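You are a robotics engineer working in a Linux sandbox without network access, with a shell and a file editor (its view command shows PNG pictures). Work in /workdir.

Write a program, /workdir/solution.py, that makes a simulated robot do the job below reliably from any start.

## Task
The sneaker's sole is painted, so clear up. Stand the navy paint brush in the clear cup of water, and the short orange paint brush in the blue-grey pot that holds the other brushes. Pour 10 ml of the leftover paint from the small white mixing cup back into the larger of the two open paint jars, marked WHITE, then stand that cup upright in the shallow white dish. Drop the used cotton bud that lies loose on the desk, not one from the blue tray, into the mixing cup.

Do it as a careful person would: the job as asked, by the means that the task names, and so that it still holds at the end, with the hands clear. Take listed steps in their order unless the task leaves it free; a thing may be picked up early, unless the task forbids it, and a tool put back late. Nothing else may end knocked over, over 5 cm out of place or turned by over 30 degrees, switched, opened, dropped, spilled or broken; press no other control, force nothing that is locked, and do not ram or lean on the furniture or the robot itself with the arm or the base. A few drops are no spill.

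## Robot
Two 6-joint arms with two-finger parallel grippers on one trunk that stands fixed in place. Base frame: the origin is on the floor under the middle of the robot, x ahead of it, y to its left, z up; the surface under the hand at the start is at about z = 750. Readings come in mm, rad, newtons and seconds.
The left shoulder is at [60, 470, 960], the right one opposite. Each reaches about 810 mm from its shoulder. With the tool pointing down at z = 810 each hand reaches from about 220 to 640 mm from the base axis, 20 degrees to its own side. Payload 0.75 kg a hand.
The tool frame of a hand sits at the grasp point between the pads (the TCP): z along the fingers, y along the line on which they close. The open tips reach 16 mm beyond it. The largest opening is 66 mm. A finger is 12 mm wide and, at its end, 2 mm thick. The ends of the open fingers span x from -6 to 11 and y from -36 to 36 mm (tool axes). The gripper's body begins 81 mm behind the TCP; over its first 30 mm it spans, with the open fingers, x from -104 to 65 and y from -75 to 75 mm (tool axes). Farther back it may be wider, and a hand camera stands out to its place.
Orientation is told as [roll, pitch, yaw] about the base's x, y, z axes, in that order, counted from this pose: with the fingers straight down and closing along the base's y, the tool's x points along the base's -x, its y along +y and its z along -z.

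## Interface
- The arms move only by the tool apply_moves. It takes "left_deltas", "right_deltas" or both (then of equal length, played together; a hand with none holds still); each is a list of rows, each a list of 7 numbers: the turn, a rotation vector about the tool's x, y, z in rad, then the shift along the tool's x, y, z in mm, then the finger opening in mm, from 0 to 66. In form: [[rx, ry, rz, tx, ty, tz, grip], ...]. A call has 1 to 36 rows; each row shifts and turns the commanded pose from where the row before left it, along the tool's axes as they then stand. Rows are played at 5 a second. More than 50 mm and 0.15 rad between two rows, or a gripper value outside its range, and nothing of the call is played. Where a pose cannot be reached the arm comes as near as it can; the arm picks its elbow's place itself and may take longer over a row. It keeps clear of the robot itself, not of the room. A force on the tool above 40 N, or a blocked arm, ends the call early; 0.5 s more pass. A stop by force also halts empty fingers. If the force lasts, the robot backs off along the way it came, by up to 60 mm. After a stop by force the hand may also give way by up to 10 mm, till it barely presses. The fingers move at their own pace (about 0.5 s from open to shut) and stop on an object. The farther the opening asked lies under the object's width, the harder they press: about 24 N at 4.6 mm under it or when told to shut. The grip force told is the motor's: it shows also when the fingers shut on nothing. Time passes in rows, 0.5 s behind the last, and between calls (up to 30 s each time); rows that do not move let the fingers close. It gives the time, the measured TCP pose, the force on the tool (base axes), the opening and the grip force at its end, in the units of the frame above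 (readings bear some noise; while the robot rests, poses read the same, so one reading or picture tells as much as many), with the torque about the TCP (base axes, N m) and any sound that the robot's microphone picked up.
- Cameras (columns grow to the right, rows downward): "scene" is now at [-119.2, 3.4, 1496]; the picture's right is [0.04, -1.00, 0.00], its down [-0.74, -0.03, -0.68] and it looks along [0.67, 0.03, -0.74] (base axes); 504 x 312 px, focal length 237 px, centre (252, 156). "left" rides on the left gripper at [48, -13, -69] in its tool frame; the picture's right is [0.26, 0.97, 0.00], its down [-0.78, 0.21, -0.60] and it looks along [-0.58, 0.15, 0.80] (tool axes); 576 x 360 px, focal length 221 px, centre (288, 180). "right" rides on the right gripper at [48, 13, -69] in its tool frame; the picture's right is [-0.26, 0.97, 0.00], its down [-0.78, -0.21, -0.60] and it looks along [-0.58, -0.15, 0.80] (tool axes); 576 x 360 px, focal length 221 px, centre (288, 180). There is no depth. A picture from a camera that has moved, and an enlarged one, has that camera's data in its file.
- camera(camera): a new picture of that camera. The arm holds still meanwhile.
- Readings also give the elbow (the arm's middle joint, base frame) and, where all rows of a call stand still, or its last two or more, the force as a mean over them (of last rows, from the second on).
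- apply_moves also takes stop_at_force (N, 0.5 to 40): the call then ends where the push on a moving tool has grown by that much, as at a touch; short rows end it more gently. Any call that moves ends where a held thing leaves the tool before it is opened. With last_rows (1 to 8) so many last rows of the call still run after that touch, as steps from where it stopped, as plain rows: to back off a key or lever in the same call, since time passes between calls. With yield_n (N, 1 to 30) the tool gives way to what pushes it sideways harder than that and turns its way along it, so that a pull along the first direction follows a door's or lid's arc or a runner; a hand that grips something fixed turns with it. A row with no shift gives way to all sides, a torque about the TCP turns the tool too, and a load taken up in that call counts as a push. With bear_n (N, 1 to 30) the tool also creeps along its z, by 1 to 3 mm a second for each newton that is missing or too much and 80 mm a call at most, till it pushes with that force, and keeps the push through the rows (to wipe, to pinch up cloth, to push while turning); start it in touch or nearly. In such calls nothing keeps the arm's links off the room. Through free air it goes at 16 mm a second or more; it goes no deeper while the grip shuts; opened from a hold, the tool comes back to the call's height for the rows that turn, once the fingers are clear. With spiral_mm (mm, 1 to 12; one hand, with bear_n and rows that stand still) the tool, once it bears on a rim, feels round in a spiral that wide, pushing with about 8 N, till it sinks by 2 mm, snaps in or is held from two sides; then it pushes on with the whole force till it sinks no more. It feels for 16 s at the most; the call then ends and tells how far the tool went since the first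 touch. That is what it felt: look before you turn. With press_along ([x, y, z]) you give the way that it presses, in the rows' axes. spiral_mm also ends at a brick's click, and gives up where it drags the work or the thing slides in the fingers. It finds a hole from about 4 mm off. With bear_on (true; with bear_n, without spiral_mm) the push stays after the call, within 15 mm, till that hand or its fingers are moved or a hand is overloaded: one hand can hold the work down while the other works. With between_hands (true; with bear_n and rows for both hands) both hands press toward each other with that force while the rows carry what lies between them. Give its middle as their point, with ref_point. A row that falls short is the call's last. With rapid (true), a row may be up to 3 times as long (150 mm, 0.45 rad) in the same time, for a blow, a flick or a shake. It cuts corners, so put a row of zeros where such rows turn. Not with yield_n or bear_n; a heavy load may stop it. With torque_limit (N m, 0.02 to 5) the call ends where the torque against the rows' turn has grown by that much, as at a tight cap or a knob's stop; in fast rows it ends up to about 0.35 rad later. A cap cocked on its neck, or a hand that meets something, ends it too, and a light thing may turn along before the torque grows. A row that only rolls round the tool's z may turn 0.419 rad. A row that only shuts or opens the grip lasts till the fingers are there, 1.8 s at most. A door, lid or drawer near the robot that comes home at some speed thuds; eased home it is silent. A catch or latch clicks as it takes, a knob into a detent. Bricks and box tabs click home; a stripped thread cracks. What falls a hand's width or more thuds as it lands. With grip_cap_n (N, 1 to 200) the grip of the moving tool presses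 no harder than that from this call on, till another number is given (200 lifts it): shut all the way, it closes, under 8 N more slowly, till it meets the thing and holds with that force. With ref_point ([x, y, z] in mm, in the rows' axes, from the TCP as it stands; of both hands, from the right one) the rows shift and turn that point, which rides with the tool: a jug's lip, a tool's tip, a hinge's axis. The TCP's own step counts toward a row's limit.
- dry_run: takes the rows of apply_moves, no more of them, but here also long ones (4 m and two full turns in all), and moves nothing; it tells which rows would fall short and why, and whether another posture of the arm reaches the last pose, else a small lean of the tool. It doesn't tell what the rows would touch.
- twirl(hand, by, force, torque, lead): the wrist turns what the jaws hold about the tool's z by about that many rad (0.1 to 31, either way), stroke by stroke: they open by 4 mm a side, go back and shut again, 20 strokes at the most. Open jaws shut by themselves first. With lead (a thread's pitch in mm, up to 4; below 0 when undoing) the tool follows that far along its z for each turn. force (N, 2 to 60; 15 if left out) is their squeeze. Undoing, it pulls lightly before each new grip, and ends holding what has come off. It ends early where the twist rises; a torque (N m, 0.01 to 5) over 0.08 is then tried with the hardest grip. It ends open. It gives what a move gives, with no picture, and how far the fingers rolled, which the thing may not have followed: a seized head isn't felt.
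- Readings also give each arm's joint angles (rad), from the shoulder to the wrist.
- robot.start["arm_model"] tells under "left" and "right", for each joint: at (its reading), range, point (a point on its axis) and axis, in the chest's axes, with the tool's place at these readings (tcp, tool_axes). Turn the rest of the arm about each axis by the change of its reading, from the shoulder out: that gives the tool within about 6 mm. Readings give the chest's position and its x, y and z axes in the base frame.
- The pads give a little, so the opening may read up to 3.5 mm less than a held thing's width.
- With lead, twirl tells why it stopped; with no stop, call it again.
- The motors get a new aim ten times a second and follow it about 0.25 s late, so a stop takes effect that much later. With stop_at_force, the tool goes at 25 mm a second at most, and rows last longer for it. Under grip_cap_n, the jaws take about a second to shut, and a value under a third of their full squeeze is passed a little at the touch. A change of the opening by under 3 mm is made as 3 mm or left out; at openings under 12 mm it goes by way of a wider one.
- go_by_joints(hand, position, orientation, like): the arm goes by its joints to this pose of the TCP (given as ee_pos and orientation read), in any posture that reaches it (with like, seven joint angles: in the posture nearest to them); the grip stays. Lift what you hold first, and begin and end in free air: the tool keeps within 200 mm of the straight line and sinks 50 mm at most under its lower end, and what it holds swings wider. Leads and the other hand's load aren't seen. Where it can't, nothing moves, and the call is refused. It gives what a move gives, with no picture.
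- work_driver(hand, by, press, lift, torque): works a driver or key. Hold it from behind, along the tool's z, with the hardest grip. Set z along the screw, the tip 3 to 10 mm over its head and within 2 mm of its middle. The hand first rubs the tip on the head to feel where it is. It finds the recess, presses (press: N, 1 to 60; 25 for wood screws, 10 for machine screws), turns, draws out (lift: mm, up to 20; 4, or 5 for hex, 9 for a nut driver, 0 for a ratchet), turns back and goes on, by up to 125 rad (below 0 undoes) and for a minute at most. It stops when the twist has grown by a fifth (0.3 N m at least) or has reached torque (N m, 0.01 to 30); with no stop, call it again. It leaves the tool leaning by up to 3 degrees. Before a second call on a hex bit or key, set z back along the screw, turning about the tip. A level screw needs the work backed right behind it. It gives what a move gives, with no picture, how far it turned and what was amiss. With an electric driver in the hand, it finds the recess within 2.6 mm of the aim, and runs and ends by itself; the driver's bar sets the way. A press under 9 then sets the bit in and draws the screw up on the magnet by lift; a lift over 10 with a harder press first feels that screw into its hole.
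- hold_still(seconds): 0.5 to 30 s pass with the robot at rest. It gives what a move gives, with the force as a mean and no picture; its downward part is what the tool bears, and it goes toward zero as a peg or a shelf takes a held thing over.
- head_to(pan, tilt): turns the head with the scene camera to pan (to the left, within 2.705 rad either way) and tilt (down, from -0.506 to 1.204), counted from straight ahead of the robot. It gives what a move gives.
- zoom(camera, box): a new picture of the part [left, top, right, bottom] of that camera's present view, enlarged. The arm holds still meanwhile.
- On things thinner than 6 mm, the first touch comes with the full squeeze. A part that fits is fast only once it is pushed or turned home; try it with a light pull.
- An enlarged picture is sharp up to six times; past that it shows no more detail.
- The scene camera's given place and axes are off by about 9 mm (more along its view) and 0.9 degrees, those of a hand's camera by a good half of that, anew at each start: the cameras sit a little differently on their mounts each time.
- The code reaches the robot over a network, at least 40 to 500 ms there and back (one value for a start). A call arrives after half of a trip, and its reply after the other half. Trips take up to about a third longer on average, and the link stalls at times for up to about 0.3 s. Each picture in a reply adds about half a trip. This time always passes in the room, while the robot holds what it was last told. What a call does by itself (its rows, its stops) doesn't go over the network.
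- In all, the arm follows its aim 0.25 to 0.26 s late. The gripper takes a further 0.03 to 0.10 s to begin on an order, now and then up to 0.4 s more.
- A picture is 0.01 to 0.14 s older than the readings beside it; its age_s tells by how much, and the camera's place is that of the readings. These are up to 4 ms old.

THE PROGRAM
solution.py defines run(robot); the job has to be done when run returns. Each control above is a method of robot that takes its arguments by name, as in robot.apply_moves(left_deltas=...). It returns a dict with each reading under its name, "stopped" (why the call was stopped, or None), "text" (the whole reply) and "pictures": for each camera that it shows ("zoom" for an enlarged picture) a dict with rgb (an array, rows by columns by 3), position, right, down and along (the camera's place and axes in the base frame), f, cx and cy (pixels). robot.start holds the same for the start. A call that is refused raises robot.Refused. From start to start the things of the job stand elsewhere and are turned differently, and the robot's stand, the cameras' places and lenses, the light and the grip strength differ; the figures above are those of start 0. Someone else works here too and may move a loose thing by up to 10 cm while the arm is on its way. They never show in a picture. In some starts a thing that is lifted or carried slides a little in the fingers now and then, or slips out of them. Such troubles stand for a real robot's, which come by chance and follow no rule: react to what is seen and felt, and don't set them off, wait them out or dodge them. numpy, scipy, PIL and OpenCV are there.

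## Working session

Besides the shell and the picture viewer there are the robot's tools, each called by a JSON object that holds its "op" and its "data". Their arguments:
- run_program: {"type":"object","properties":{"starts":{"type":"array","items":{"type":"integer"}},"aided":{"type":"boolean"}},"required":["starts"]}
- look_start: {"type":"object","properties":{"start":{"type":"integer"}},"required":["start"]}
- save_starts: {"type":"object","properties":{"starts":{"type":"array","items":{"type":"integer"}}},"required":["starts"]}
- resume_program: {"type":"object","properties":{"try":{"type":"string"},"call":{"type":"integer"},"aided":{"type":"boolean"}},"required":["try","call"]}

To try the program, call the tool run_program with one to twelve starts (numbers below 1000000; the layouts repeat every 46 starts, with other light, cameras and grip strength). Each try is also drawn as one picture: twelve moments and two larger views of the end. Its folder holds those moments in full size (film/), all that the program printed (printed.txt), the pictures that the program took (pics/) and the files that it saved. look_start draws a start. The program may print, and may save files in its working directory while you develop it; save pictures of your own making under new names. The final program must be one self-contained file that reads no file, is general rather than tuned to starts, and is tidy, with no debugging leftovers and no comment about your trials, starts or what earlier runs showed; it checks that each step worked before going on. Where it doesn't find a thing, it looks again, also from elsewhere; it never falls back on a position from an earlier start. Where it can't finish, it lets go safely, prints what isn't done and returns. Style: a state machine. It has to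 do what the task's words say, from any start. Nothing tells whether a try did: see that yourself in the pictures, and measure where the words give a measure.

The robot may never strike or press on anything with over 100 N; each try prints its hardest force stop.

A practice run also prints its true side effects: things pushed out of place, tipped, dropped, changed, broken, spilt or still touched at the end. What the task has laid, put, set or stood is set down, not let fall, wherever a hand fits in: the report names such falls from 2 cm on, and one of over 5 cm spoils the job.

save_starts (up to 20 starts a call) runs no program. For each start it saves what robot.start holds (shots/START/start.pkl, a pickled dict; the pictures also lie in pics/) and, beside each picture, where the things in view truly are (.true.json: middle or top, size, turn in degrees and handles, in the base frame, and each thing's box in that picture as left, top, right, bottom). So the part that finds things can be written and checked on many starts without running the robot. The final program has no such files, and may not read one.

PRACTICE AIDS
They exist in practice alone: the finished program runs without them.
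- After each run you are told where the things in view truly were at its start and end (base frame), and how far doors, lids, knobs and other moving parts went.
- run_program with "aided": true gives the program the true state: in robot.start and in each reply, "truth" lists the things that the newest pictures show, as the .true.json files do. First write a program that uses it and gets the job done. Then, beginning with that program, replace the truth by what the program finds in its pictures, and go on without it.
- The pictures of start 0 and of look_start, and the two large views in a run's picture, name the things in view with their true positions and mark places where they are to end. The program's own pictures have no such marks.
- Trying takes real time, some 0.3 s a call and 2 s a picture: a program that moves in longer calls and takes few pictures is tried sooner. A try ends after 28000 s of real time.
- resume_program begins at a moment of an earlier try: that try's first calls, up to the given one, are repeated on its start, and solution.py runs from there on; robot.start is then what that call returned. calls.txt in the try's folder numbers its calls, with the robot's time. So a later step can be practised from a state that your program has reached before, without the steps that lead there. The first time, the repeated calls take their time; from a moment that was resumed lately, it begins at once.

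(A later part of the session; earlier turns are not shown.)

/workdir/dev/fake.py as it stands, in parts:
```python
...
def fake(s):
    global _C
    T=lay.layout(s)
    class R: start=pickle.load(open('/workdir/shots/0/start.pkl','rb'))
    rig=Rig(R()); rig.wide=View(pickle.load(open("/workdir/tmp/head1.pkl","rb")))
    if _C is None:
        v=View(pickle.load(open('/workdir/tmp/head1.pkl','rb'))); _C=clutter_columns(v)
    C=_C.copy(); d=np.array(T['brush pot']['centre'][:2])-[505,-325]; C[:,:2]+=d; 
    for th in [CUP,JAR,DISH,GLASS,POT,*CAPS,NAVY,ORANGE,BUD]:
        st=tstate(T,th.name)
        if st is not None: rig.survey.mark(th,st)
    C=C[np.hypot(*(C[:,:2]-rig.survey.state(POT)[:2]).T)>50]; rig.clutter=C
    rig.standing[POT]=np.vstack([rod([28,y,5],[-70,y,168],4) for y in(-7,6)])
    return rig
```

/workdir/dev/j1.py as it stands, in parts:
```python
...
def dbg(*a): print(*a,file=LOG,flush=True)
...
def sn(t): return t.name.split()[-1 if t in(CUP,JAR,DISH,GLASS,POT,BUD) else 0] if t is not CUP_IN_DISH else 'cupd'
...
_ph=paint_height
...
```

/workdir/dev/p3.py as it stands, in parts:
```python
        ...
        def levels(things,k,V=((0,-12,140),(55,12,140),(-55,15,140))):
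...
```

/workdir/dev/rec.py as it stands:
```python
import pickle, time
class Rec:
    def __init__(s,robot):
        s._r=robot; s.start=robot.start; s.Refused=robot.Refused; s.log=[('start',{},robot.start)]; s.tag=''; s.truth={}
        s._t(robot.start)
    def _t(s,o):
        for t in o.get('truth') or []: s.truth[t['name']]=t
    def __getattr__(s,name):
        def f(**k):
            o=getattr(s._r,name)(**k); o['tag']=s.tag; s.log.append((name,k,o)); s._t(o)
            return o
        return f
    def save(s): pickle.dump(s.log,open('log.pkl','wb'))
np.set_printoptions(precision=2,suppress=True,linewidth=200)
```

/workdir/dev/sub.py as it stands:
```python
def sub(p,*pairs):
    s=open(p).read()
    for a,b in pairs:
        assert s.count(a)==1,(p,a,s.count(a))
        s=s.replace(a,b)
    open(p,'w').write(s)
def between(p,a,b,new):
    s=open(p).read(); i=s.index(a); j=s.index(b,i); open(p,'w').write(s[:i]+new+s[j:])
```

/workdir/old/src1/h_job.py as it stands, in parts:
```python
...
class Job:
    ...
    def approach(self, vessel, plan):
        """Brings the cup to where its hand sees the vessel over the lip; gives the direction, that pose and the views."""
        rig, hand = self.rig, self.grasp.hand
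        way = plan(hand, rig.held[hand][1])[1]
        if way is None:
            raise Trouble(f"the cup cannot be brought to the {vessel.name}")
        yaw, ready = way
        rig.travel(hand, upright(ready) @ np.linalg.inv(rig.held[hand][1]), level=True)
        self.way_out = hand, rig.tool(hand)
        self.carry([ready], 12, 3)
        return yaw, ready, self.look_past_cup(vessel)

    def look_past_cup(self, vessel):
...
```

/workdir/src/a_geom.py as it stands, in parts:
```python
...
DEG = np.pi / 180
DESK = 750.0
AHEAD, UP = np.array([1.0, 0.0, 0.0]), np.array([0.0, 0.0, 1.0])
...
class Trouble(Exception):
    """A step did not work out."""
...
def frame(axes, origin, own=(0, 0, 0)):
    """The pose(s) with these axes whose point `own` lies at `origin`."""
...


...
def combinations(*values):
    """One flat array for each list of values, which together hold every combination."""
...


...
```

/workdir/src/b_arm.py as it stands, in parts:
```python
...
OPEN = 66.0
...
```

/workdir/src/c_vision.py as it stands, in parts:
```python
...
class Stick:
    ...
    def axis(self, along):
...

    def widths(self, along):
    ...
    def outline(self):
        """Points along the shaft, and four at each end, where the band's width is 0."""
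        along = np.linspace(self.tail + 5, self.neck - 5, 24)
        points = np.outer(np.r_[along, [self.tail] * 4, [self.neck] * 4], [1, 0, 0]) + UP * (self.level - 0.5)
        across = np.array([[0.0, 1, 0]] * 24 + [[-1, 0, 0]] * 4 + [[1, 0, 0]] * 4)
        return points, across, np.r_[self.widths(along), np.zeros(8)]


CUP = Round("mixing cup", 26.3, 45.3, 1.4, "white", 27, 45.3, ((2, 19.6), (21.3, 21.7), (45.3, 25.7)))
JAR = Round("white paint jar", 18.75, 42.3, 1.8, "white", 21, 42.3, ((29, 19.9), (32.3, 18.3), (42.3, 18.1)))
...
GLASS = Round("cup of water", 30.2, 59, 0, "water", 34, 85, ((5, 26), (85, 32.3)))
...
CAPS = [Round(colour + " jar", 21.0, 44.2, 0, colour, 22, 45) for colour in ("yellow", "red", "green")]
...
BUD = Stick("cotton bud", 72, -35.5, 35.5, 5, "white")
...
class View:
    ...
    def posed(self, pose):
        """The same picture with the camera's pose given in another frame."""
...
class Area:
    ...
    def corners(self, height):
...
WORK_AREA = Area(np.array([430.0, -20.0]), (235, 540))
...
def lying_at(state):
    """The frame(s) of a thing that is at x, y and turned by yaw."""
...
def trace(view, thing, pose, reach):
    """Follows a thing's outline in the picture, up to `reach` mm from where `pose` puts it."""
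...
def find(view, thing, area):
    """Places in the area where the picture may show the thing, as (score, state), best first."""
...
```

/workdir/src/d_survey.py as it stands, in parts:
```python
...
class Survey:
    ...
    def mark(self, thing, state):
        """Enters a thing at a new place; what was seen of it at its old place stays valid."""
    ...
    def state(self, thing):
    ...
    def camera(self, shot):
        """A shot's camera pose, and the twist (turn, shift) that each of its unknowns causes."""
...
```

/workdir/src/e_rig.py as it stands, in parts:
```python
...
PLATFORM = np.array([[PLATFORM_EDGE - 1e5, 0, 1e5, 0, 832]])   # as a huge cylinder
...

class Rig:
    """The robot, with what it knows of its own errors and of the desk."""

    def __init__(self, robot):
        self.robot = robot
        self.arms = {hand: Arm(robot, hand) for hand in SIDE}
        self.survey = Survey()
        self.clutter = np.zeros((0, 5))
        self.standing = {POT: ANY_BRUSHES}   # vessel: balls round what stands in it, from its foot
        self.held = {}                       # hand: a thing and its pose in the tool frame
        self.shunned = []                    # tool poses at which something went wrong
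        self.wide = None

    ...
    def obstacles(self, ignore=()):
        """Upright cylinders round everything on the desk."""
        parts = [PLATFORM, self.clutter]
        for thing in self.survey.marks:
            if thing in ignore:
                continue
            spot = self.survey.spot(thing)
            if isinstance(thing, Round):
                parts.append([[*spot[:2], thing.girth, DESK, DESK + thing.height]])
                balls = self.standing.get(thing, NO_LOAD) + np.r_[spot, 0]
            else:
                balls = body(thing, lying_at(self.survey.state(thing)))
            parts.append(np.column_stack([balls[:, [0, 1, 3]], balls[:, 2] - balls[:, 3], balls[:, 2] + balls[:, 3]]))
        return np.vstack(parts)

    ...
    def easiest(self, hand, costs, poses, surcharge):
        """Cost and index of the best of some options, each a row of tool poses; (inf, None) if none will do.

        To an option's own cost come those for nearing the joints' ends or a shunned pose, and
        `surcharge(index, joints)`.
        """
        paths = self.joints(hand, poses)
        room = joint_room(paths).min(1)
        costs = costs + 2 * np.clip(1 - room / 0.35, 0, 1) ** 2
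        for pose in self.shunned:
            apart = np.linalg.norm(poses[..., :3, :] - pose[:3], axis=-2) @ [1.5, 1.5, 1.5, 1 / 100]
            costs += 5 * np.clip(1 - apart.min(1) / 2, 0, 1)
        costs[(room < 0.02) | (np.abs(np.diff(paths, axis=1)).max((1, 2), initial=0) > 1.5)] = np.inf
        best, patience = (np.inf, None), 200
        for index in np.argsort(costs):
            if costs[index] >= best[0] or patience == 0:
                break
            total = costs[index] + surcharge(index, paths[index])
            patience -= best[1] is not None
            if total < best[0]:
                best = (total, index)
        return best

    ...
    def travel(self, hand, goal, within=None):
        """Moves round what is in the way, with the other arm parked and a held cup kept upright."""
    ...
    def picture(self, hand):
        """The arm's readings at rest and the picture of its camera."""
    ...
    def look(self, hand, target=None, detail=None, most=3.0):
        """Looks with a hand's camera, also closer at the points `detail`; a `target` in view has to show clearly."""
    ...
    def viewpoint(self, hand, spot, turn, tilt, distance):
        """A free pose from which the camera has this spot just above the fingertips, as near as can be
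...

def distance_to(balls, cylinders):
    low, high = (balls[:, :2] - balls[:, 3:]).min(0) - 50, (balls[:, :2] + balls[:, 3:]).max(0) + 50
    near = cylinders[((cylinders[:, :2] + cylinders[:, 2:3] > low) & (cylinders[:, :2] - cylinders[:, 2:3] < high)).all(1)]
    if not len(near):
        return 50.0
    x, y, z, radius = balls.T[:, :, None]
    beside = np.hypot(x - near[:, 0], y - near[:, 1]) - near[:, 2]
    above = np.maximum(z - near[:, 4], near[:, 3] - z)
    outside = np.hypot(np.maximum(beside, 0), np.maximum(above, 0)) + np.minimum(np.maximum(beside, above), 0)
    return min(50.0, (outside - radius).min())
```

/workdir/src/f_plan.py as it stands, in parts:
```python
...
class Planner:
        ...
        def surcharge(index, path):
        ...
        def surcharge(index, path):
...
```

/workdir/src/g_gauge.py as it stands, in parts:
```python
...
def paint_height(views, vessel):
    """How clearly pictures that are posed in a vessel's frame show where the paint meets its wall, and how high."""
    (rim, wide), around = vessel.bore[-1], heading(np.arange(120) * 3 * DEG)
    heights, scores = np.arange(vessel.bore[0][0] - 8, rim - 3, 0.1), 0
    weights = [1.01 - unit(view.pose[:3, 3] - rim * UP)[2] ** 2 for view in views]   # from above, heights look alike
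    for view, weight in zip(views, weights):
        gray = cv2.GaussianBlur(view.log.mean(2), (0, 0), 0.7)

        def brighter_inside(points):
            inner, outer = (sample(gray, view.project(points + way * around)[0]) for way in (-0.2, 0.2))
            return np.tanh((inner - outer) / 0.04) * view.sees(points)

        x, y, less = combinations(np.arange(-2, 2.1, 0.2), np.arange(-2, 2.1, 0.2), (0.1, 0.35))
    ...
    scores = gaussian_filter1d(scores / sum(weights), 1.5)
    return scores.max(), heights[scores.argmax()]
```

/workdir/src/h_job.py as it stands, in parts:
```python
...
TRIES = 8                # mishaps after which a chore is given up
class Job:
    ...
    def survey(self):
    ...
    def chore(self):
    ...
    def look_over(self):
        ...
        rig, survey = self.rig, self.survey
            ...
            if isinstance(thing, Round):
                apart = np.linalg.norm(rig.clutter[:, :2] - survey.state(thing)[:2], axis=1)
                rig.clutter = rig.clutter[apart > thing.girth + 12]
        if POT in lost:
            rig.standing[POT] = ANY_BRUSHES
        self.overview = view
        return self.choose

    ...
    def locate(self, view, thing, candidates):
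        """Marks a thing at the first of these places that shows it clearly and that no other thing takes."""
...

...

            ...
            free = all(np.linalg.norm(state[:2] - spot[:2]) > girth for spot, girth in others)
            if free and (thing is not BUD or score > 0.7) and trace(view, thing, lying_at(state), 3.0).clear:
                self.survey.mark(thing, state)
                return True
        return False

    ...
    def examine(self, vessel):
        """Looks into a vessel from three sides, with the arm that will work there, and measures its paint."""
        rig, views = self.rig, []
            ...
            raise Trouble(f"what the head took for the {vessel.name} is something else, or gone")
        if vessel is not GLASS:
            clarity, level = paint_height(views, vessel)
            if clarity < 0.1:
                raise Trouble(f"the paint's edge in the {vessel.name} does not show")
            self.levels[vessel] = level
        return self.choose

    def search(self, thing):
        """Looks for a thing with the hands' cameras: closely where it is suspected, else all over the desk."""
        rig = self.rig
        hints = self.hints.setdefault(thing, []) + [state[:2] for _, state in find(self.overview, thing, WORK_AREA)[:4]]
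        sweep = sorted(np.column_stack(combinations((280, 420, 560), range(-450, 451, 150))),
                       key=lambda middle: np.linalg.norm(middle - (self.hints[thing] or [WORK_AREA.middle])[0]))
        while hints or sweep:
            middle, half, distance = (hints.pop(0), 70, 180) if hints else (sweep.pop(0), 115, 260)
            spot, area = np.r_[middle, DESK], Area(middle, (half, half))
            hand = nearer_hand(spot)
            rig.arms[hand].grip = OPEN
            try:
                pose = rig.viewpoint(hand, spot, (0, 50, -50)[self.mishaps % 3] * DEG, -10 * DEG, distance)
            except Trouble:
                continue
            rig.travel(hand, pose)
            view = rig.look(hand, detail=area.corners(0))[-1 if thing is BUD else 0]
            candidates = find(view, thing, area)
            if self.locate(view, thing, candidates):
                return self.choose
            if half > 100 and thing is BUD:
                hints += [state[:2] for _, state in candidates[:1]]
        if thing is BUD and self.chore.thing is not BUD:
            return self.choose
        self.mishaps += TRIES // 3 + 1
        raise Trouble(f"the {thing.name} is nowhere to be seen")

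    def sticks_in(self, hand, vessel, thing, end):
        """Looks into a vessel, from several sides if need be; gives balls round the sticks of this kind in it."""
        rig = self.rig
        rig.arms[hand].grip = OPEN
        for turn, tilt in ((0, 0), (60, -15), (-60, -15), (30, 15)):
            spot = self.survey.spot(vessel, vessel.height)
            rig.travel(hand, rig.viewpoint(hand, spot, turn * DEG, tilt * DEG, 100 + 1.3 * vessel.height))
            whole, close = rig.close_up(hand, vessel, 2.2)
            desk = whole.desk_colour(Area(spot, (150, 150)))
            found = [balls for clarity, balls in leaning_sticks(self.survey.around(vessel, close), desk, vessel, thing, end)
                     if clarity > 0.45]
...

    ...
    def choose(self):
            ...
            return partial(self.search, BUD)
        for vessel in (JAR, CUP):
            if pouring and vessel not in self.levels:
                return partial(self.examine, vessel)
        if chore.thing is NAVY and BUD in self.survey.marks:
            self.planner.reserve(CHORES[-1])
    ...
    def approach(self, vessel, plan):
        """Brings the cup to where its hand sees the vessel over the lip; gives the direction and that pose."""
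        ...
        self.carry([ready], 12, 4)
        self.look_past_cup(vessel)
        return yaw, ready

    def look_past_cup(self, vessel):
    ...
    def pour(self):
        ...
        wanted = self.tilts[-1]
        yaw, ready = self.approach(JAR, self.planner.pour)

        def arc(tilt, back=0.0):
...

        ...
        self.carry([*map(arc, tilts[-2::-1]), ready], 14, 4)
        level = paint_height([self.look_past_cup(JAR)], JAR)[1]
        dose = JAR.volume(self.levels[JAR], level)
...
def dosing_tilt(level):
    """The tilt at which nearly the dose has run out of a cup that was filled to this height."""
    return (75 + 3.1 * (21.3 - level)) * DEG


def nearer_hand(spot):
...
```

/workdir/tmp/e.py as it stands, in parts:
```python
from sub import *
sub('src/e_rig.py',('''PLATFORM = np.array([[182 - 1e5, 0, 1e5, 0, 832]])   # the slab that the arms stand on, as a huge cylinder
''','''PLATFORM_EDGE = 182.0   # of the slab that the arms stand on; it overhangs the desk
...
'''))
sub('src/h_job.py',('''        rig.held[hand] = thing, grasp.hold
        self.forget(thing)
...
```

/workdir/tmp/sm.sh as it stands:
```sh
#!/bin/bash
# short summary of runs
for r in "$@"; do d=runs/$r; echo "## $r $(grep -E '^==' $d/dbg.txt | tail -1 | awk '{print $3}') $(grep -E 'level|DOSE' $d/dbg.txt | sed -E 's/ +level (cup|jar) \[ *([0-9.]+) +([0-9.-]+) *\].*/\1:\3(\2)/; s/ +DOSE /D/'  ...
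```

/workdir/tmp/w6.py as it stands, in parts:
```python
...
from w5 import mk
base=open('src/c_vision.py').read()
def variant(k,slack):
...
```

View /workdir/tmp/b.png

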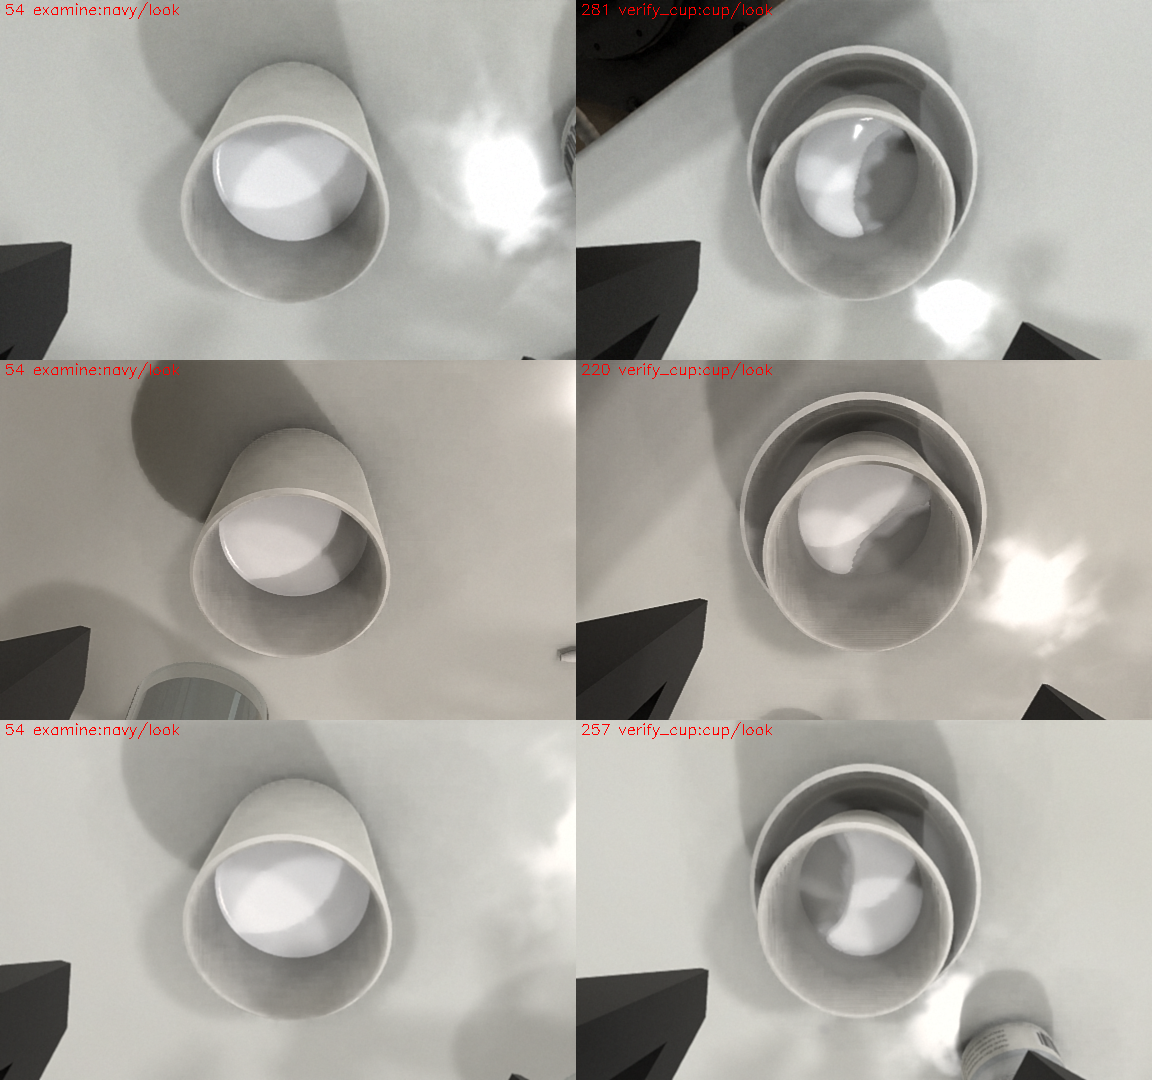

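```bash
cd /workdir && cat > tmp/ed1.py <<'E'
from sub import *
sub('src/c_vision.py',('''        """Points along the shaft, and four at each end, where the band's width is 0."""
        along = np.linspace(self.tail + 5, self.neck - 5, 24)
        points = np.outer(np.r_[along, [self.tail] * 4, [self.neck] * 4], [1, 0, 0]) + UP * (self.level - 0.5)
        across = np.array([[0.0, 1, 0]] * 24 + [[-1, 0, 0]] * 4 + [[1, 0, 0]] * 4)
        return points, across, np.r_[self.widths(along), np.zeros(8)]
''','''        """Points along the shaft and, unless it is as pale as the desk, at its ends, where the band's width is 0."""
        along, ends = np.linspace(self.tail + 5, self.neck - 5, 24), 4 * (self.colour != "white")
        points = self.axis(np.r_[along, [self.tail] * ends, [self.neck] * ends]) - 0.5 * UP
        across = np.array([[0.0, 1, 0]] * 24 + [[-1, 0, 0]] * ends + [[1, 0, 0]] * ends)
        return points, across, np.r_[self.widths(along), np.zeros(2 * ends)]
'''))
sub('src/e_rig.py',('''class Rig:
''','''def unseen_columns():
    """The same over the back of the desk, where white things would go unnoticed, and taller beyond the picture."""
    x, y = combinations(np.arange(200.0, 881, 40), np.arange(-840, 841, 40))
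    beyond = (x > 780) | (np.abs(y) > 670)
    return np.column_stack([x, y, np.full((len(x), 2), [28, DESK]), DESK + np.where(beyond, 240, 105)])[beyond | (x > 520)]


class Rig:
'''),('''        self.clutter = np.zeros((0, 5))
''','''        self.clutter, self.unseen = np.zeros((0, 5)), unseen_columns()
'''),('parts = [PLATFORM, self.clutter]','parts = [PLATFORM, self.clutter, self.unseen]'),
('''        To an option's own cost come those for nearing the joints' ends or a shunned pose, and
        `surcharge(index, joints)`.
''','''        To an option's own cost come those for nearing the joints' ends or a shunned pose, for a
        stretched elbow, at which friction reads as a large force, and `surcharge(index, joints)`.
'''),
('''        costs = costs + 2 * np.clip(1 - room / 0.35, 0, 1) ** 2
''','''        costs = costs + 2 * np.clip(1 - room / 0.35, 0, 1) ** 2 + 20 * np.clip(0.95 - paths[..., 2].min(1), 0, 1) ** 2
'''))
p='src/h_job.py'
sub(p,('        self.overview = view\n','        self.overview = shot, view\n'),
('''            if free and (thing is not BUD or score > 0.7) and trace(view, thing, lying_at(state), 3.0).clear:
                self.survey.mark(thing, state)
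''','''            if free and (thing is not BUD or score > 0.75) and trace(view, thing, lying_at(state), 3.0).clear:
                self.survey.mark(thing, state)
                if thing not in CAPS:
                    self.rig.unseen = outside(self.rig.unseen, state, 150)
'''),
('''                apart = np.linalg.norm(rig.clutter[:, :2] - survey.state(thing)[:2], axis=1)
                rig.clutter = rig.clutter[apart > thing.girth + 12]
''','''                rig.clutter = outside(rig.clutter, survey.state(thing), thing.girth + 12)
'''),
('''        """Looks into a vessel from three sides, with the arm that will work there, and measures its paint."""''',
'''        """Looks into a vessel from three sides, with the arm that will work there, and measures the cup's paint."""'''),
('''        if vessel is not GLASS:
            clarity, level = paint_height(views, vessel)
            if clarity < 0.1:
                raise Trouble(f"the paint's edge in the {vessel.name} does not show")
            self.levels[vessel] = level
        return self.choose
''','''        if vessel is CUP:
            self.levels[CUP] = paint_height(views, CUP)
        return self.choose
'''),
('''        for vessel in (JAR, CUP):
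            if pouring and vessel not in self.levels:
                return partial(self.examine, vessel)
''','''        if pouring and CUP not in self.levels:
            return partial(self.examine, CUP)
'''),
('''        self.look_past_cup(vessel)
        return yaw, ready
''','''        return yaw, ready, self.look_past_cup(vessel)
'''),
('''        yaw, ready = self.approach(JAR, self.planner.pour)
''','''        yaw, ready, view = self.approach(JAR, self.planner.pour)
        if JAR not in self.levels:
            self.levels[JAR] = paint_height([view], JAR)
'''),
('paint_height([self.look_past_cup(JAR)], JAR)[1]','paint_height([self.look_past_cup(JAR)], JAR)'),
('(75 + 3.1','(73 + 3.1'),
)
between(p,'    def search(self, thing):','    def sticks_in(','''    def search(self, thing):
        """Looks for a thing with the hands' cameras, all over the desk if need be.

        Where it is suspected they look from two sides, since the desk's glare may hide it from one.
        """
        rig, last, (shot, overview) = self.rig, self.hints.setdefault(thing, []), self.overview

        def closer(places):
            return [(middle[:2], 70, turn) for middle in places for turn in (0, 60)]

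        suspects = find(overview.posed(self.survey.camera(shot)[0]), thing, WORK_AREA)[:3]
        sweep = sorted(np.column_stack(combinations((280, 420, 560), range(-450, 451, 150))),
                       key=lambda middle: np.linalg.norm(middle - (last or [WORK_AREA.middle])[0]))
        looks = closer([state for score, state in suspects if thing is not BUD or score > 0.7] + last)
        looks += [(middle, 115, 0) for middle in sweep]
        while looks:
            middle, half, turn = looks.pop(0)
            spot, area = np.r_[middle, DESK], Area(middle, (half, half))
            hand, turn = nearer_hand(spot), turn - (0, 40, 80)[self.mishaps % 3]
            rig.arms[hand].grip = OPEN
            try:
                pose = rig.viewpoint(hand, spot, turn * DEG, -10 * DEG, 165 + half)
            except Trouble:
                continue
            rig.travel(hand, pose)
            view = rig.look(hand, detail=area.corners(0))[-1 if thing is BUD else 0]
            candidates = find(view, thing, area)
            if self.locate(view, thing, candidates):
                return self.choose
            if half > 100 and thing is BUD:
                looks = closer([state for _, state in candidates[:1]]) + looks
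        if thing is BUD and self.chore.thing is not BUD:
            return self.choose
        self.mishaps += TRIES // 3 + 1
        raise Trouble(f"the {thing.name} is nowhere to be seen")

''')
sub('src/e_rig.py',('''def distance_to(balls, cylinders):''','''def outside(cylinders, middle, radius):
    return cylinders[np.linalg.norm(cylinders[:, :2] - middle[:2], axis=1) > radius]


def distance_to(balls, cylinders):'''))
sub('src/g_gauge.py',('''    """How clearly pictures that are posed in a vessel's frame show where the paint meets its wall, and how high."""''',
'''    """The height at which the paint meets a vessel's wall, from pictures that are posed in the vessel's frame."""'''),
('''    return scores.max(), heights[scores.argmax()]''','''    if scores.max() < 0.08:
        raise Trouble(f"the paint's edge in the {vessel.name} does not show")
    return heights[scores.argmax()]'''))
sub('dev/fake.py',("if st is not None: rig.survey.mark(th,st)","if st is not None:\n            rig.survey.mark(th,st)\n            if th not in CAPS: rig.unseen=outside(rig.unseen,st,150)"))
E
./py tmp/ed1.py; grep -h "level jar" runs/01[49]*/dbg.txt | awk '{print $3,$4,$5}' | tr '\n' ' '; (./py tmp/pl.py "range(0,30,2)" > tmp/o1.txt &  ./py tmp/pl.py "range(1,30,2)" > tmp/o2.txt; wait); sort -n tmp/o1.txt tmp/o2.txt
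```

```text
[ 0.29 28.5 [ 0.3 37.7] [ 0.22 28.1 [ 0.46 37.4 [ 0.24 28.4 [ 0.32 36.2 [ 0.18 28.9 [ 0.44 38.3 [ 0.25 29.5 [ 0.4 37.3] [ 0.21 28.2 [ 0.46 36.9 [ 0.36 28.5 [ 0.35 38. [ 0.18 28.7 [ 0.46 37.9 [ 0.19 28.2 [ 0.42 36.2 [ 0.18 28.5 [ 0.44 38. [ 0.21 28.5 [ 0.43 37.5  0 | r 2.3 t40 b0 s0 az-30 | r 6.1 t10 b0 s15 | l 1.8 | l 8.2 t10 b0 s50  7s
 1 | r 1.9 t40 b0 s0 az-150 | r 3.8 t40 b0 s0 | l 0.1 | r 10.2 t-10 b-10 s20  6s
 2 | r 4.4 t20 b0 s15 az165 | r 5.4 t10 b0 s15 | l 0.0 | l 3.4 t40 b0 s10  5s
 3 | r 3.7 t0 b0 s0 az165 | r 5.2 t-20 b0 s0 | l 0.2 | l 4.1 t40 b0 s10  6s
 4 | r 3.8 t-20 b0 s0 az-150 | r 5.0 t40 b0 s15 | l 3.5 | l 5.5 t45 b0 s0  6s
 5 | r 1.9 t30 b0 s15 az0 | r 6.6 t10 b0 s15 | l 2.8 | l 3.3 t20 b0 s0  8s
 6 | r 1.2 t30 b0 s0 az15 | r 8.5 t0 b0 s0 | l 0.2  4s
 7 | r 5.9 t10 b0 s15 az0 | r 12.9 t-20 b10 s15 | l 0.4 | l 4.0 t20 b0 s0  8s
 8 | r 2.4 t-30 b0 s15 az-45 | RELAY(inf) r 2.9 t-30 b0 s15 lay 1.4 | r 3.9 t45 b0 s15 | l 0.1 | RELAY(14.2) r 1.9 t30 b0 s10 lay 2.0 | l 3.3 t20 b0 s0  11s
 9 | r 6.5 t-10 b0 s15 az-30 | r 4.1 t40 b0 s15 | l 4.6 | r 3.8 t30 b0 s0  9s
10 | r 2.5 t30 b0 s0 az-0 | r 6.1 t10 b0 s15 | l 0.1 | r 4.3 t30 b0 s0  5s
11 | r 3.1 t40 b0 s0 az-75 | r 5.2 t10 b0 s0 | l 0.7 | l 5.9 t45 b0 s10  5s
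12 | r 5.2 t-30 b0 s0 az-120 | r 4.8 t10 b0 s0 | l 0.1 | r 13.0 t39 b-10 s0  5s
13 | r 2.4 t40 b0 s0 az-150 | r 6.1 t40 b0 s15 | l 0.1 | r 6.5 t40 b0 s10  8s
14 | r 9.3 t0 b0 s15 az-15 | r 4.1 t45 b0 s0 | l 0.0 | l 7.4 t40 b0 s10  9s
15 | r 1.9 t-30 b0 s0 az15 | r 6.8 t10 b0 s15 | l 3.0 | l 5.3 t45 b0 s10  6s
16 | r 6.5 t10 b0 s15 az-0 | r 4.1 t40 b0 s15 | l 0.1 | l 3.5 t40 b0 s10  10s
17 | r 3.6 t-30 b0 s15 az-135 | r 3.9 t40 b0 s15 | l 1.9 | l 9.2 t10 b0 s70  8s
18 | r 1.6 t-20 b0 s0 az75 | RELAY(inf) l 0.5 t30 b0 s0 lay 2.0 | r 5.2 t20 b0 s15 | l 5.1  4s
19 | r 3.1 t30 b0 s15 az-150 | r 6.1 t10 b0 s15 | l 0.1 | l 10.2 t10 b-10 s10  7s
20 | r 2.3 t40 b0 s0 az-60 | r 8.0 t10 b0 s15 | l 0.1 | l 5.5 t30 b0 s10  6s
21 | r 1.3 t30 b0 s0 az165 | r 4.8 t40 b0 s15 | l 2.0 | l 3.5 t40 b0 s0  6s
22 | r 4.7 t10 b0 s15 az-30 | r 4.7 t20 b0 s0 | l 0.0 | l 10.2 t39 b-10 s20  7s
23 | r 8.2 t0 b0 s15 az-165 | r 7.2 t10 b0 s15 | l 1.4 | r 13.4 t45 b0 s10  6s
24 | r 2.2 t-10 b0 s15 az75 | r 4.6 t20 b0 s15 | l 1.1  5s
25 | l 1.2 t20 b0 s0 az-120 | r 4.7 t20 b0 s15 | l 0.0  3s
26 | r 1.3 t30 b0 s0 az180 | RELAY(inf) r 0.3 t-20 b0 s15 lay 1.3 | r 3.9 t40 b0 s15 | l 1.7 | l 3.8 t20 b0 s0  11s
27 | r 1.3 t30 b0 s0 az180 | r 8.1 t10 b0 s15 | l 0.2 | l 3.1 t30 b0 s0  10s
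28 | r 4.9 t10 b0 s15 az-15 | r 4.1 t30 b0 s15 | l 0.1 | l 3.7 t40 b0 s10  8s
29 | r 1.7 t-20 b0 s0 az15 | r 7.6 t0 b0 s15 | l 0.0  5s
```

```bash
cd /workdir && ./py - <<'E'
from sub import *
between('dev/j1.py','def paint_height(V,ves):','_fb=find_bud','''def paint_height(V,ves):
    o=_ph(V,ves); dbg('   level',sn(ves),'[ 0 %.1f ]'%o); return o
''')
E
sed -i 's/\\1:\\3(\\2)/\\1:\\3/' tmp/sm.sh; ./mk dev/rec.py dev/j1.py; python -c "import ast;ast.parse(open('solution.py').read())"
```

```text
(no output)
```

{"op": "run_program", "data": {"starts": [13,14,15,16,17,18], "aided": true}}

```text
start 13: the program ran to its end; ended at 511 s after 330 calls; force stops 0; side effects: none; picture: runs/021_start13/film.png
truly, at the start (base frame, mm): navy paint brush middle [357.0, -349.0, 753.0], turned -59.0 degrees; rinsing cup middle [479.0, -150.0, 793.0], turned -145.0 degrees; short orange paint brush middle [260.0, -174.0, 753.0], turned -95.0 degrees; brush pot middle [505.0, -325.0, 800.0], turned 180.0 degrees; mixing cup middle [264.0, -35.0, 773.0], turned 91.0 degrees; white paint jar middle [368.0, 114.0, 771.0], turned 13.0 degrees; white paint dish middle [290.0, 115.0, 764.0], turned -97.0 degrees; cotton bud middle [490.0, -81.0, 752.0], turned -11.0 degrees; red paint brush middle [484.0, -332.0, 838.0], turned 179.0 degrees; yellow paint brush middle [484.0, -319.0, 837.0], turned -178.0 degrees; wax dauber middle [492.0, -242.0, 785.0], turned 180.0 degrees; yellow jar cap middle [484.0, 246.0, 789.0], turned -90.0 degrees; folded cleaning cloth middle [555.0, 110.0, 753.0], its own corners [[617.0, 180.0, 751.0], [610.0, 180.0, 753.0], [611.0, 176.0, 754.0], [615.0, 173.0, 756.0]], 27% lying open; yellow paint jar middle [484.0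, 246.0, 771.0], turned -90.0 degrees; open wax tin middle [590.0, -295.0, 760.0], turned 180.0 degrees
truly, at the end (base frame, mm): navy paint brush middle [468.0, -120.0, 842.0], turned -76.0 degrees; rinsing cup middle [479.0, -150.0, 793.0], turned -145.0 degrees; brush pot middle [505.0, -325.0, 800.0], turned 180.0 degrees; mixing cup middle [293.0, 117.0, 780.0], turned 95.0 degrees; white paint jar middle [368.0, 114.0, 771.0], turned 13.0 degrees; white paint dish middle [290.0, 115.0, 764.0], turned -97.0 degrees; cotton bud middle [295.0, 104.0, 794.0], turned 104.0 degrees; black jar cap middle [486.0, 322.0, 789.0], turned -90.0 degrees; sponge middle [520.0, 530.0, 766.0]; small spray bottle middle [530.0, 670.0, 862.0], turned -150.0 degrees; black paint jar middle [486.0, 322.0, 771.0], turned -90.0 degrees; yellow jar cap middle [484.0, 246.0, 789.0], turned -90.0 degrees; wax dauber middle [492.0, -242.0, 785.0], turned 180.0 degrees; yellow paint jar middle [484.0, 246.0, 771.0], turned -90.0 degrees; red jar cap middle [547.0, 266.0, 789.0], turned -90.0 degrees; right desk drawer middle [309.0, -535.0, 633.0], slid to 0.0 (shut 0.0, open 220.0)
truly, parts that move: right desk drawer slides from 0 (shut) to 220 (open) mm: 0 at the start, 0 to 0 on the way, 0 at the end; small spray bottle trigger turns from 0 (shut) to 20 (open) degrees: -0 at the start, -0 to -0 on the way, -0 at the end; middle desk drawer slides from 0 (shut) to 220 (open) mm: 0 at the start, 0 to 0 on the way, 0 at the end
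trouble: no hand can take the cotton bud where it has to go

start 14: the program ran to its end; ended at 516 s after 325 calls; force stops 0; side effects: none; picture: runs/021_start14/film.png
truly, at the start (base frame, mm): navy paint brush middle [248.0, -185.0, 753.0], turned -59.0 degrees; rinsing cup middle [455.0, -64.0, 793.0], turned 40.0 degrees; short orange paint brush middle [322.0, -8.0, 753.0], turned -81.0 degrees; brush pot middle [505.0, -225.0, 800.0], turned 180.0 degrees; mixing cup middle [419.0, 71.0, 773.0], turned 90.0 degrees; white paint jar middle [382.0, 160.0, 771.0], turned -102.0 degrees; white paint dish middle [402.0, 409.0, 764.0], turned -2.0 degrees; cotton bud middle [535.0, 26.0, 752.0], turned 74.0 degrees; red paint brush middle [485.0, -232.0, 838.0], turned 179.0 degrees; yellow paint brush middle [484.0, -219.0, 837.0], turned -178.0 degrees; wax dauber middle [492.0, -142.0, 785.0], turned -180.0 degrees; yellow jar cap middle [484.0, 346.0, 789.0], turned -90.0 degrees; yellow paint jar middle [484.0, 346.0, 771.0], turned -90.0 degrees; folded cleaning cloth middle [555.0, 210.0, 753.0], its own corners [[617.0, 280.0, 751.0], [610.0, 281.0, 753.0], [611.0, 277.0, 754.0], [615.0, 273.0, 756.0]], 27% lying open; red jar cap middle [547.0, 366.0, 789.0], turned -90.0 degrees; black jar cap middle [486.0, 422.0, 789.0], turned -90.0 degrees
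truly, at the end (base frame, mm): rinsing cup middle [455.0, -64.0, 793.0], turned 40.0 degrees; brush pot middle [505.0, -225.0, 800.0], turned 180.0 degrees; mixing cup middle [401.0, 410.0, 780.0], turned 121.0 degrees; white paint jar middle [382.0, 160.0, 771.0], turned -102.0 degrees; white paint dish middle [402.0, 409.0, 764.0], turned -2.0 degrees; cotton bud middle [404.0, 401.0, 792.0], turned -46.0 degrees; black jar cap middle [486.0, 422.0, 789.0], turned -90.0 degrees; yellow jar cap middle [484.0, 346.0, 789.0], turned -90.0 degrees; black paint jar middle [486.0, 422.0, 771.0], turned -90.0 degrees; red paint brush middle [484.0, -231.0, 837.0], turned 178.0 degrees; yellow paint jar middle [484.0, 346.0, 771.0], turned -90.0 degrees; kitchen scale tare button middle [504.0, -605.0, 769.0], slid to -0.0 (shut 0.0, open 2.0); red jar cap middle [547.0, 366.0, 789.0], turned -90.0 degrees; yellow paint brush middle [484.0, -218.0, 837.0], turned -178.0 degrees; red paint jar middle [547.0, 366.0, 771.0], turned -90.0 degrees; sponge middle [520.0, 630.0, 766.0]
truly, parts that move: kitchen scale tare button slides from 0 (shut) to 2 (open) mm: -0 at the start, -0 to -0 on the way, -0 at the end; left desk drawer slides from 0 (shut) to 220 (open) mm: 0 at the start, 0 to 0 on the way, 0 at the end

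start 15: the program ran to its end; ended at 572 s after 269 calls; force stops 0; side effects: none; picture: runs/021_start15/film.png
truly, at the start (base frame, mm): navy paint brush middle [279.0, -247.0, 753.0], turned -103.0 degrees; rinsing cup middle [477.0, -164.0, 793.0], turned 135.0 degrees; short orange paint brush middle [289.0, -81.0, 753.0], turned 167.0 degrees; brush pot middle [505.0, -325.0, 800.0], turned 180.0 degrees; mixing cup middle [286.0, 12.0, 773.0], turned -147.0 degrees; white paint jar middle [446.0, 118.0, 771.0], turned 13.0 degrees; white paint dish middle [243.0, 166.0, 764.0], turned 86.0 degrees; cotton bud middle [565.0, 26.0, 752.0], turned 13.0 degrees; yellow paint brush middle [484.0, -319.0, 837.0], turned -178.0 degrees; wax dauber middle [492.0, -242.0, 785.0], turned -180.0 degrees; yellow jar cap middle [484.0, 246.0, 789.0], turned -90.0 degrees; yellow paint jar middle [484.0, 246.0, 771.0], turned -90.0 degrees; open wax tin middle [590.0, -295.0, 760.0], turned 180.0 degrees; black jar cap middle [486.0, 322.0, 789.0], turned -90.0 degrees; folded cleaning cloth middle [555.0, 110.0, 753.0], its own corners [[617.0, 180.0, 751.0], [610.0, 181.0, 753.0], [611.0, 177.0, 754.0], [615.0, 173.0, 756.0]], 27% lying open
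truly, at the end (base frame, mm): navy paint brush middle [505.0, -178.0, 842.0], turned 152.0 degrees; rinsing cup middle [477.0, -164.0, 793.0], turned 135.0 degrees; short orange paint brush middle [521.0, -325.0, 821.0], turned 52.0 degrees; brush pot middle [505.0, -325.0, 800.0], turned 180.0 degrees; mixing cup middle [244.0, 166.0, 780.0], turned -178.0 degrees; white paint jar middle [446.0, 118.0, 771.0], turned 13.0 degrees; white paint dish middle [243.0, 166.0, 764.0], turned 86.0 degrees; cotton bud middle [244.0, 185.0, 799.0], turned -92.0 degrees; black jar cap middle [486.0, 322.0, 789.0], turned -90.0 degrees; sponge middle [520.0, 530.0, 766.0]; small spray bottle middle [530.0, 670.0, 862.0], turned -150.0 degrees; black paint jar middle [486.0, 322.0, 771.0], turned -90.0 degrees; yellow jar cap middle [484.0, 246.0, 789.0], turned -90.0 degrees; wax dauber middle [492.0, -242.0, 785.0], turned -180.0 degrees; yellow paint jar middle [484.0, 246.0, 771.0], turned -90.0 degrees; red jar cap middle [547.0, 266.0, 789.0], turned -90.0 degrees
truly, parts that move: middle desk drawer slides from 0 (shut) to 220 (open) mm: 0 at the start, 0 to 0 on the way, 0 at the end; small spray bottle trigger turns from 0 (shut) to 20 (open) degrees: -0 at the start, -0 to -0 on the way, -0 at the end; right desk drawer slides from 0 (shut) to 220 (open) mm: 0 at the start, 0 to 0 on the way, 0 at the end

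start 16: the program ran to its end; ended at 495 s after 328 calls; force stops 0; side effects: none; picture: runs/021_start16/film.png
truly, at the start (base frame, mm): navy paint brush middle [268.0, -363.0, 753.0], turned -36.0 degrees; rinsing cup middle [496.0, -113.0, 793.0], turned 180.0 degrees; short orange paint brush middle [314.0, -138.0, 753.0], turned 85.0 degrees; brush pot middle [505.0, -275.0, 800.0], turned 180.0 degrees; mixing cup middle [443.0, -29.0, 773.0], turned -166.0 degrees; white paint jar middle [391.0, 118.0, 771.0], turned -130.0 degrees; white paint dish middle [275.0, 369.0, 764.0], turned -128.0 degrees; cotton bud middle [467.0, 50.0, 752.0], turned -148.0 degrees; red paint brush middle [485.0, -282.0, 838.0], turned 179.0 degrees; yellow paint brush middle [484.0, -269.0, 837.0], turned -178.0 degrees; wax dauber middle [492.0, -192.0, 785.0], turned 180.0 degrees; yellow jar cap middle [484.0, 296.0, 789.0], turned -90.0 degrees; yellow paint jar middle [484.0, 296.0, 771.0], turned -90.0 degrees; folded cleaning cloth middle [555.0, 160.0, 753.0], its own corners [[617.0, 230.0, 751.0], [610.0, 230.0, 753.0], [611.0, 226.0, 754.0], [615.0, 223.0, 756.0]], 27% lying open; open wax tin middle [590.0, -245.0, 760.0], turned 180.0 degrees; red jar cap middle [547.0, 316.0, 789.0], turned -90.0 degrees
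truly, at the end (base frame, mm): navy paint brush middle [525.0, -100.0, 842.0], turned -159.0 degrees; rinsing cup middle [496.0, -113.0, 793.0], turned 180.0 degrees; short orange paint brush middle [521.0, -273.0, 822.0], turned 62.0 degrees; brush pot middle [505.0, -275.0, 800.0], turned 180.0 degrees; mixing cup middle [273.0, 370.0, 780.0], turned 106.0 degrees; white paint jar middle [391.0, 118.0, 771.0], turned -130.0 degrees; white paint dish middle [275.0, 369.0, 764.0], turned -128.0 degrees; cotton bud middle [271.0, 378.0, 792.0], turned 112.0 degrees; black jar cap middle [486.0, 372.0, 789.0], turned -90.0 degrees; black paint jar middle [486.0, 372.0, 771.0], turned -90.0 degrees; yellow jar cap middle [484.0, 296.0, 789.0], turned -90.0 degrees; sponge middle [520.0, 580.0, 766.0]; yellow paint jar middle [484.0, 296.0, 771.0], turned -90.0 degrees; red jar cap middle [547.0, 316.0, 789.0], turned -90.0 degrees; small spray bottle middle [530.0, 720.0, 862.0], turned -150.0 degrees; red paint jar middle [547.0, 316.0, 771.0], turned -90.0 degrees
truly, parts that move: small spray bottle trigger turns from 0 (shut) to 20 (open) degrees: -0 at the start, -0 to -0 on the way, -0 at the end; right desk drawer slides from 0 (shut) to 220 (open) mm: 0 at the start, 0 to 0 on the way, 0 at the end; kitchen scale tare button slides from 0 (shut) to 2 (open) mm: -0 at the start, -0 to -0 on the way, -0 at the end; left desk drawer slides from 0 (shut) to 220 (open) mm: 0 at the start, 0 to 0 on the way, 0 at the end
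trouble: the navy brush does not show where it was

start 17: the program ran to its end; ended at 519 s after 296 calls; force stops 0; side effects: none; picture: runs/021_start17/film.png
truly, at the start (base frame, mm): navy paint brush middle [258.0, -220.0, 753.0], turned 93.0 degrees; rinsing cup middle [497.0, 6.0, 793.0], turned -78.0 degrees; short orange paint brush middle [369.0, -42.0, 753.0], turned -156.0 degrees; brush pot middle [505.0, -225.0, 800.0], turned 180.0 degrees; mixing cup middle [371.0, 89.0, 773.0], turned -83.0 degrees; white paint jar middle [445.0, 173.0, 771.0], turned 53.0 degrees; white paint dish middle [373.0, 328.0, 764.0], turned 97.0 degrees; cotton bud middle [499.0, 78.0, 752.0], turned 10.0 degrees; yellow paint brush middle [484.0, -219.0, 837.0], turned -178.0 degrees; wax dauber middle [492.0, -142.0, 785.0], turned -180.0 degrees; yellow jar cap middle [484.0, 346.0, 789.0], turned -90.0 degrees; yellow paint jar middle [484.0, 346.0, 771.0], turned -90.0 degrees; folded cleaning cloth middle [555.0, 210.0, 753.0], its own corners [[617.0, 280.0, 751.0], [610.0, 281.0, 753.0], [611.0, 277.0, 754.0], [615.0, 273.0, 756.0]], 27% lying open; red jar cap middle [547.0, 366.0, 789.0], turned -90.0 degrees; black jar cap middle [486.0, 422.0, 789.0], turned -90.0 degrees; red paint jar middle [547.0, 366.0, 771.0], turned -90.0 degrees
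truly, at the end (base frame, mm): navy paint brush middle [484.0, -23.0, 844.0], turned 60.0 degrees; rinsing cup middle [497.0, 6.0, 793.0], turned -78.0 degrees; short orange paint brush middle [521.0, -228.0, 822.0], turned 45.0 degrees; brush pot middle [505.0, -225.0, 800.0], turned 180.0 degrees; mixing cup middle [373.0, 330.0, 780.0], turned 175.0 degrees; white paint jar middle [445.0, 173.0, 771.0], turned 53.0 degrees; white paint dish middle [373.0, 328.0, 764.0], turned 97.0 degrees; cotton bud middle [366.0, 312.0, 799.0], turned 75.0 degrees; black jar cap middle [486.0, 422.0, 789.0], turned -90.0 degrees; yellow jar cap middle [484.0, 346.0, 789.0], turned -90.0 degrees; black paint jar middle [486.0, 422.0, 771.0], turned -90.0 degrees; yellow paint jar middle [484.0, 346.0, 771.0], turned -90.0 degrees; kitchen scale tare button middle [504.0, -605.0, 769.0], slid to -0.0 (shut 0.0, open 2.0); red jar cap middle [547.0, 366.0, 789.0], turned -90.0 degrees; red paint jar middle [547.0, 366.0, 771.0], turned -90.0 degrees; sponge middle [520.0, 630.0, 766.0]
truly, parts that move: kitchen scale tare button slides from 0 (shut) to 2 (open) mm: -0 at the start, -0 to -0 on the way, -0 at the end

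start 18: the program ran to its end; ended at 623 s after 408 calls; force stops 0; side effects: none; picture: runs/021_start18/film.png
truly, at the start (base frame, mm): navy paint brush middle [328.0, -138.0, 753.0], turned -120.0 degrees; rinsing cup middle [539.0, -103.0, 793.0], turned -97.0 degrees; short orange paint brush middle [462.0, 8.0, 753.0], turned 90.0 degrees; brush pot middle [555.0, -275.0, 800.0], turned 180.0 degrees; mixing cup middle [289.0, 124.0, 773.0], turned 52.0 degrees; white paint jar middle [496.0, 201.0, 771.0], turned 145.0 degrees; white paint dish middle [281.0, 301.0, 764.0], turned -87.0 degrees; red paint brush middle [535.0, -282.0, 838.0], turned 179.0 degrees; yellow paint brush middle [534.0, -269.0, 837.0], turned -178.0 degrees; wax dauber middle [542.0, -192.0, 785.0], turned 180.0 degrees; yellow jar cap middle [534.0, 296.0, 789.0], turned -90.0 degrees; yellow paint jar middle [534.0, 296.0, 771.0], turned -90.0 degrees; black jar cap middle [536.0, 372.0, 789.0], turned -90.0 degrees; red jar cap middle [597.0, 316.0, 789.0], turned -90.0 degrees; black paint jar middle [536.0, 372.0, 771.0], turned -90.0 degrees; open wax tin middle [640.0, -245.0, 760.0], turned 180.0 degrees
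truly, at the end (base frame, mm): navy paint brush middle [513.0, -123.0, 844.0], turned 35.0 degrees; rinsing cup middle [539.0, -103.0, 793.0], turned -97.0 degrees; short orange paint brush middle [570.0, -270.0, 821.0], turned 74.0 degrees; brush pot middle [555.0, -275.0, 800.0], turned 180.0 degrees; mixing cup middle [284.0, 300.0, 780.0], turned 90.0 degrees; white paint jar middle [496.0, 201.0, 771.0], turned 145.0 degrees; white paint dish middle [281.0, 301.0, 764.0], turned -87.0 degrees; cotton bud middle [284.0, 316.0, 796.0], turned 92.0 degrees; black jar cap middle [536.0, 372.0, 789.0], turned -90.0 degrees; black paint jar middle [536.0, 372.0, 771.0], turned -90.0 degrees; yellow jar cap middle [534.0, 296.0, 789.0], turned -90.0 degrees; yellow paint jar middle [534.0, 296.0, 771.0], turned -90.0 degrees; sponge middle [570.0, 580.0, 766.0]; kitchen scale tare button middle [554.0, -655.0, 769.0], slid to -0.0 (shut 0.0, open 2.0); right desk drawer middle [359.0, -485.0, 633.0], slid to 0.0 (shut 0.0, open 220.0); red jar cap middle [597.0, 316.0, 789.0], turned -90.0 degrees
truly, parts that move: right desk drawer slides from 0 (shut) to 220 (open) mm: 0 at the start, 0 to 0 on the way, 0 at the end; kitchen scale tare button slides from 0 (shut) to 2 (open) mm: -0 at the start, -0 to -0 on the way, -0 at the end; middle desk drawer slides from 0 (shut) to 220 (open) mm: 0 at the start, 0 to 0 on the way, 0 at the end; left desk drawer slides from 0 (shut) to 220 (open) mm: 0 at the start, 0 to 0 on the way, 0 at the end
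trouble: the right arm was stopped: stopped in row 7 (right hand): the held thing left the tool; the commanded pose is now the measured one
trouble: the navy brush is not in the hand
```

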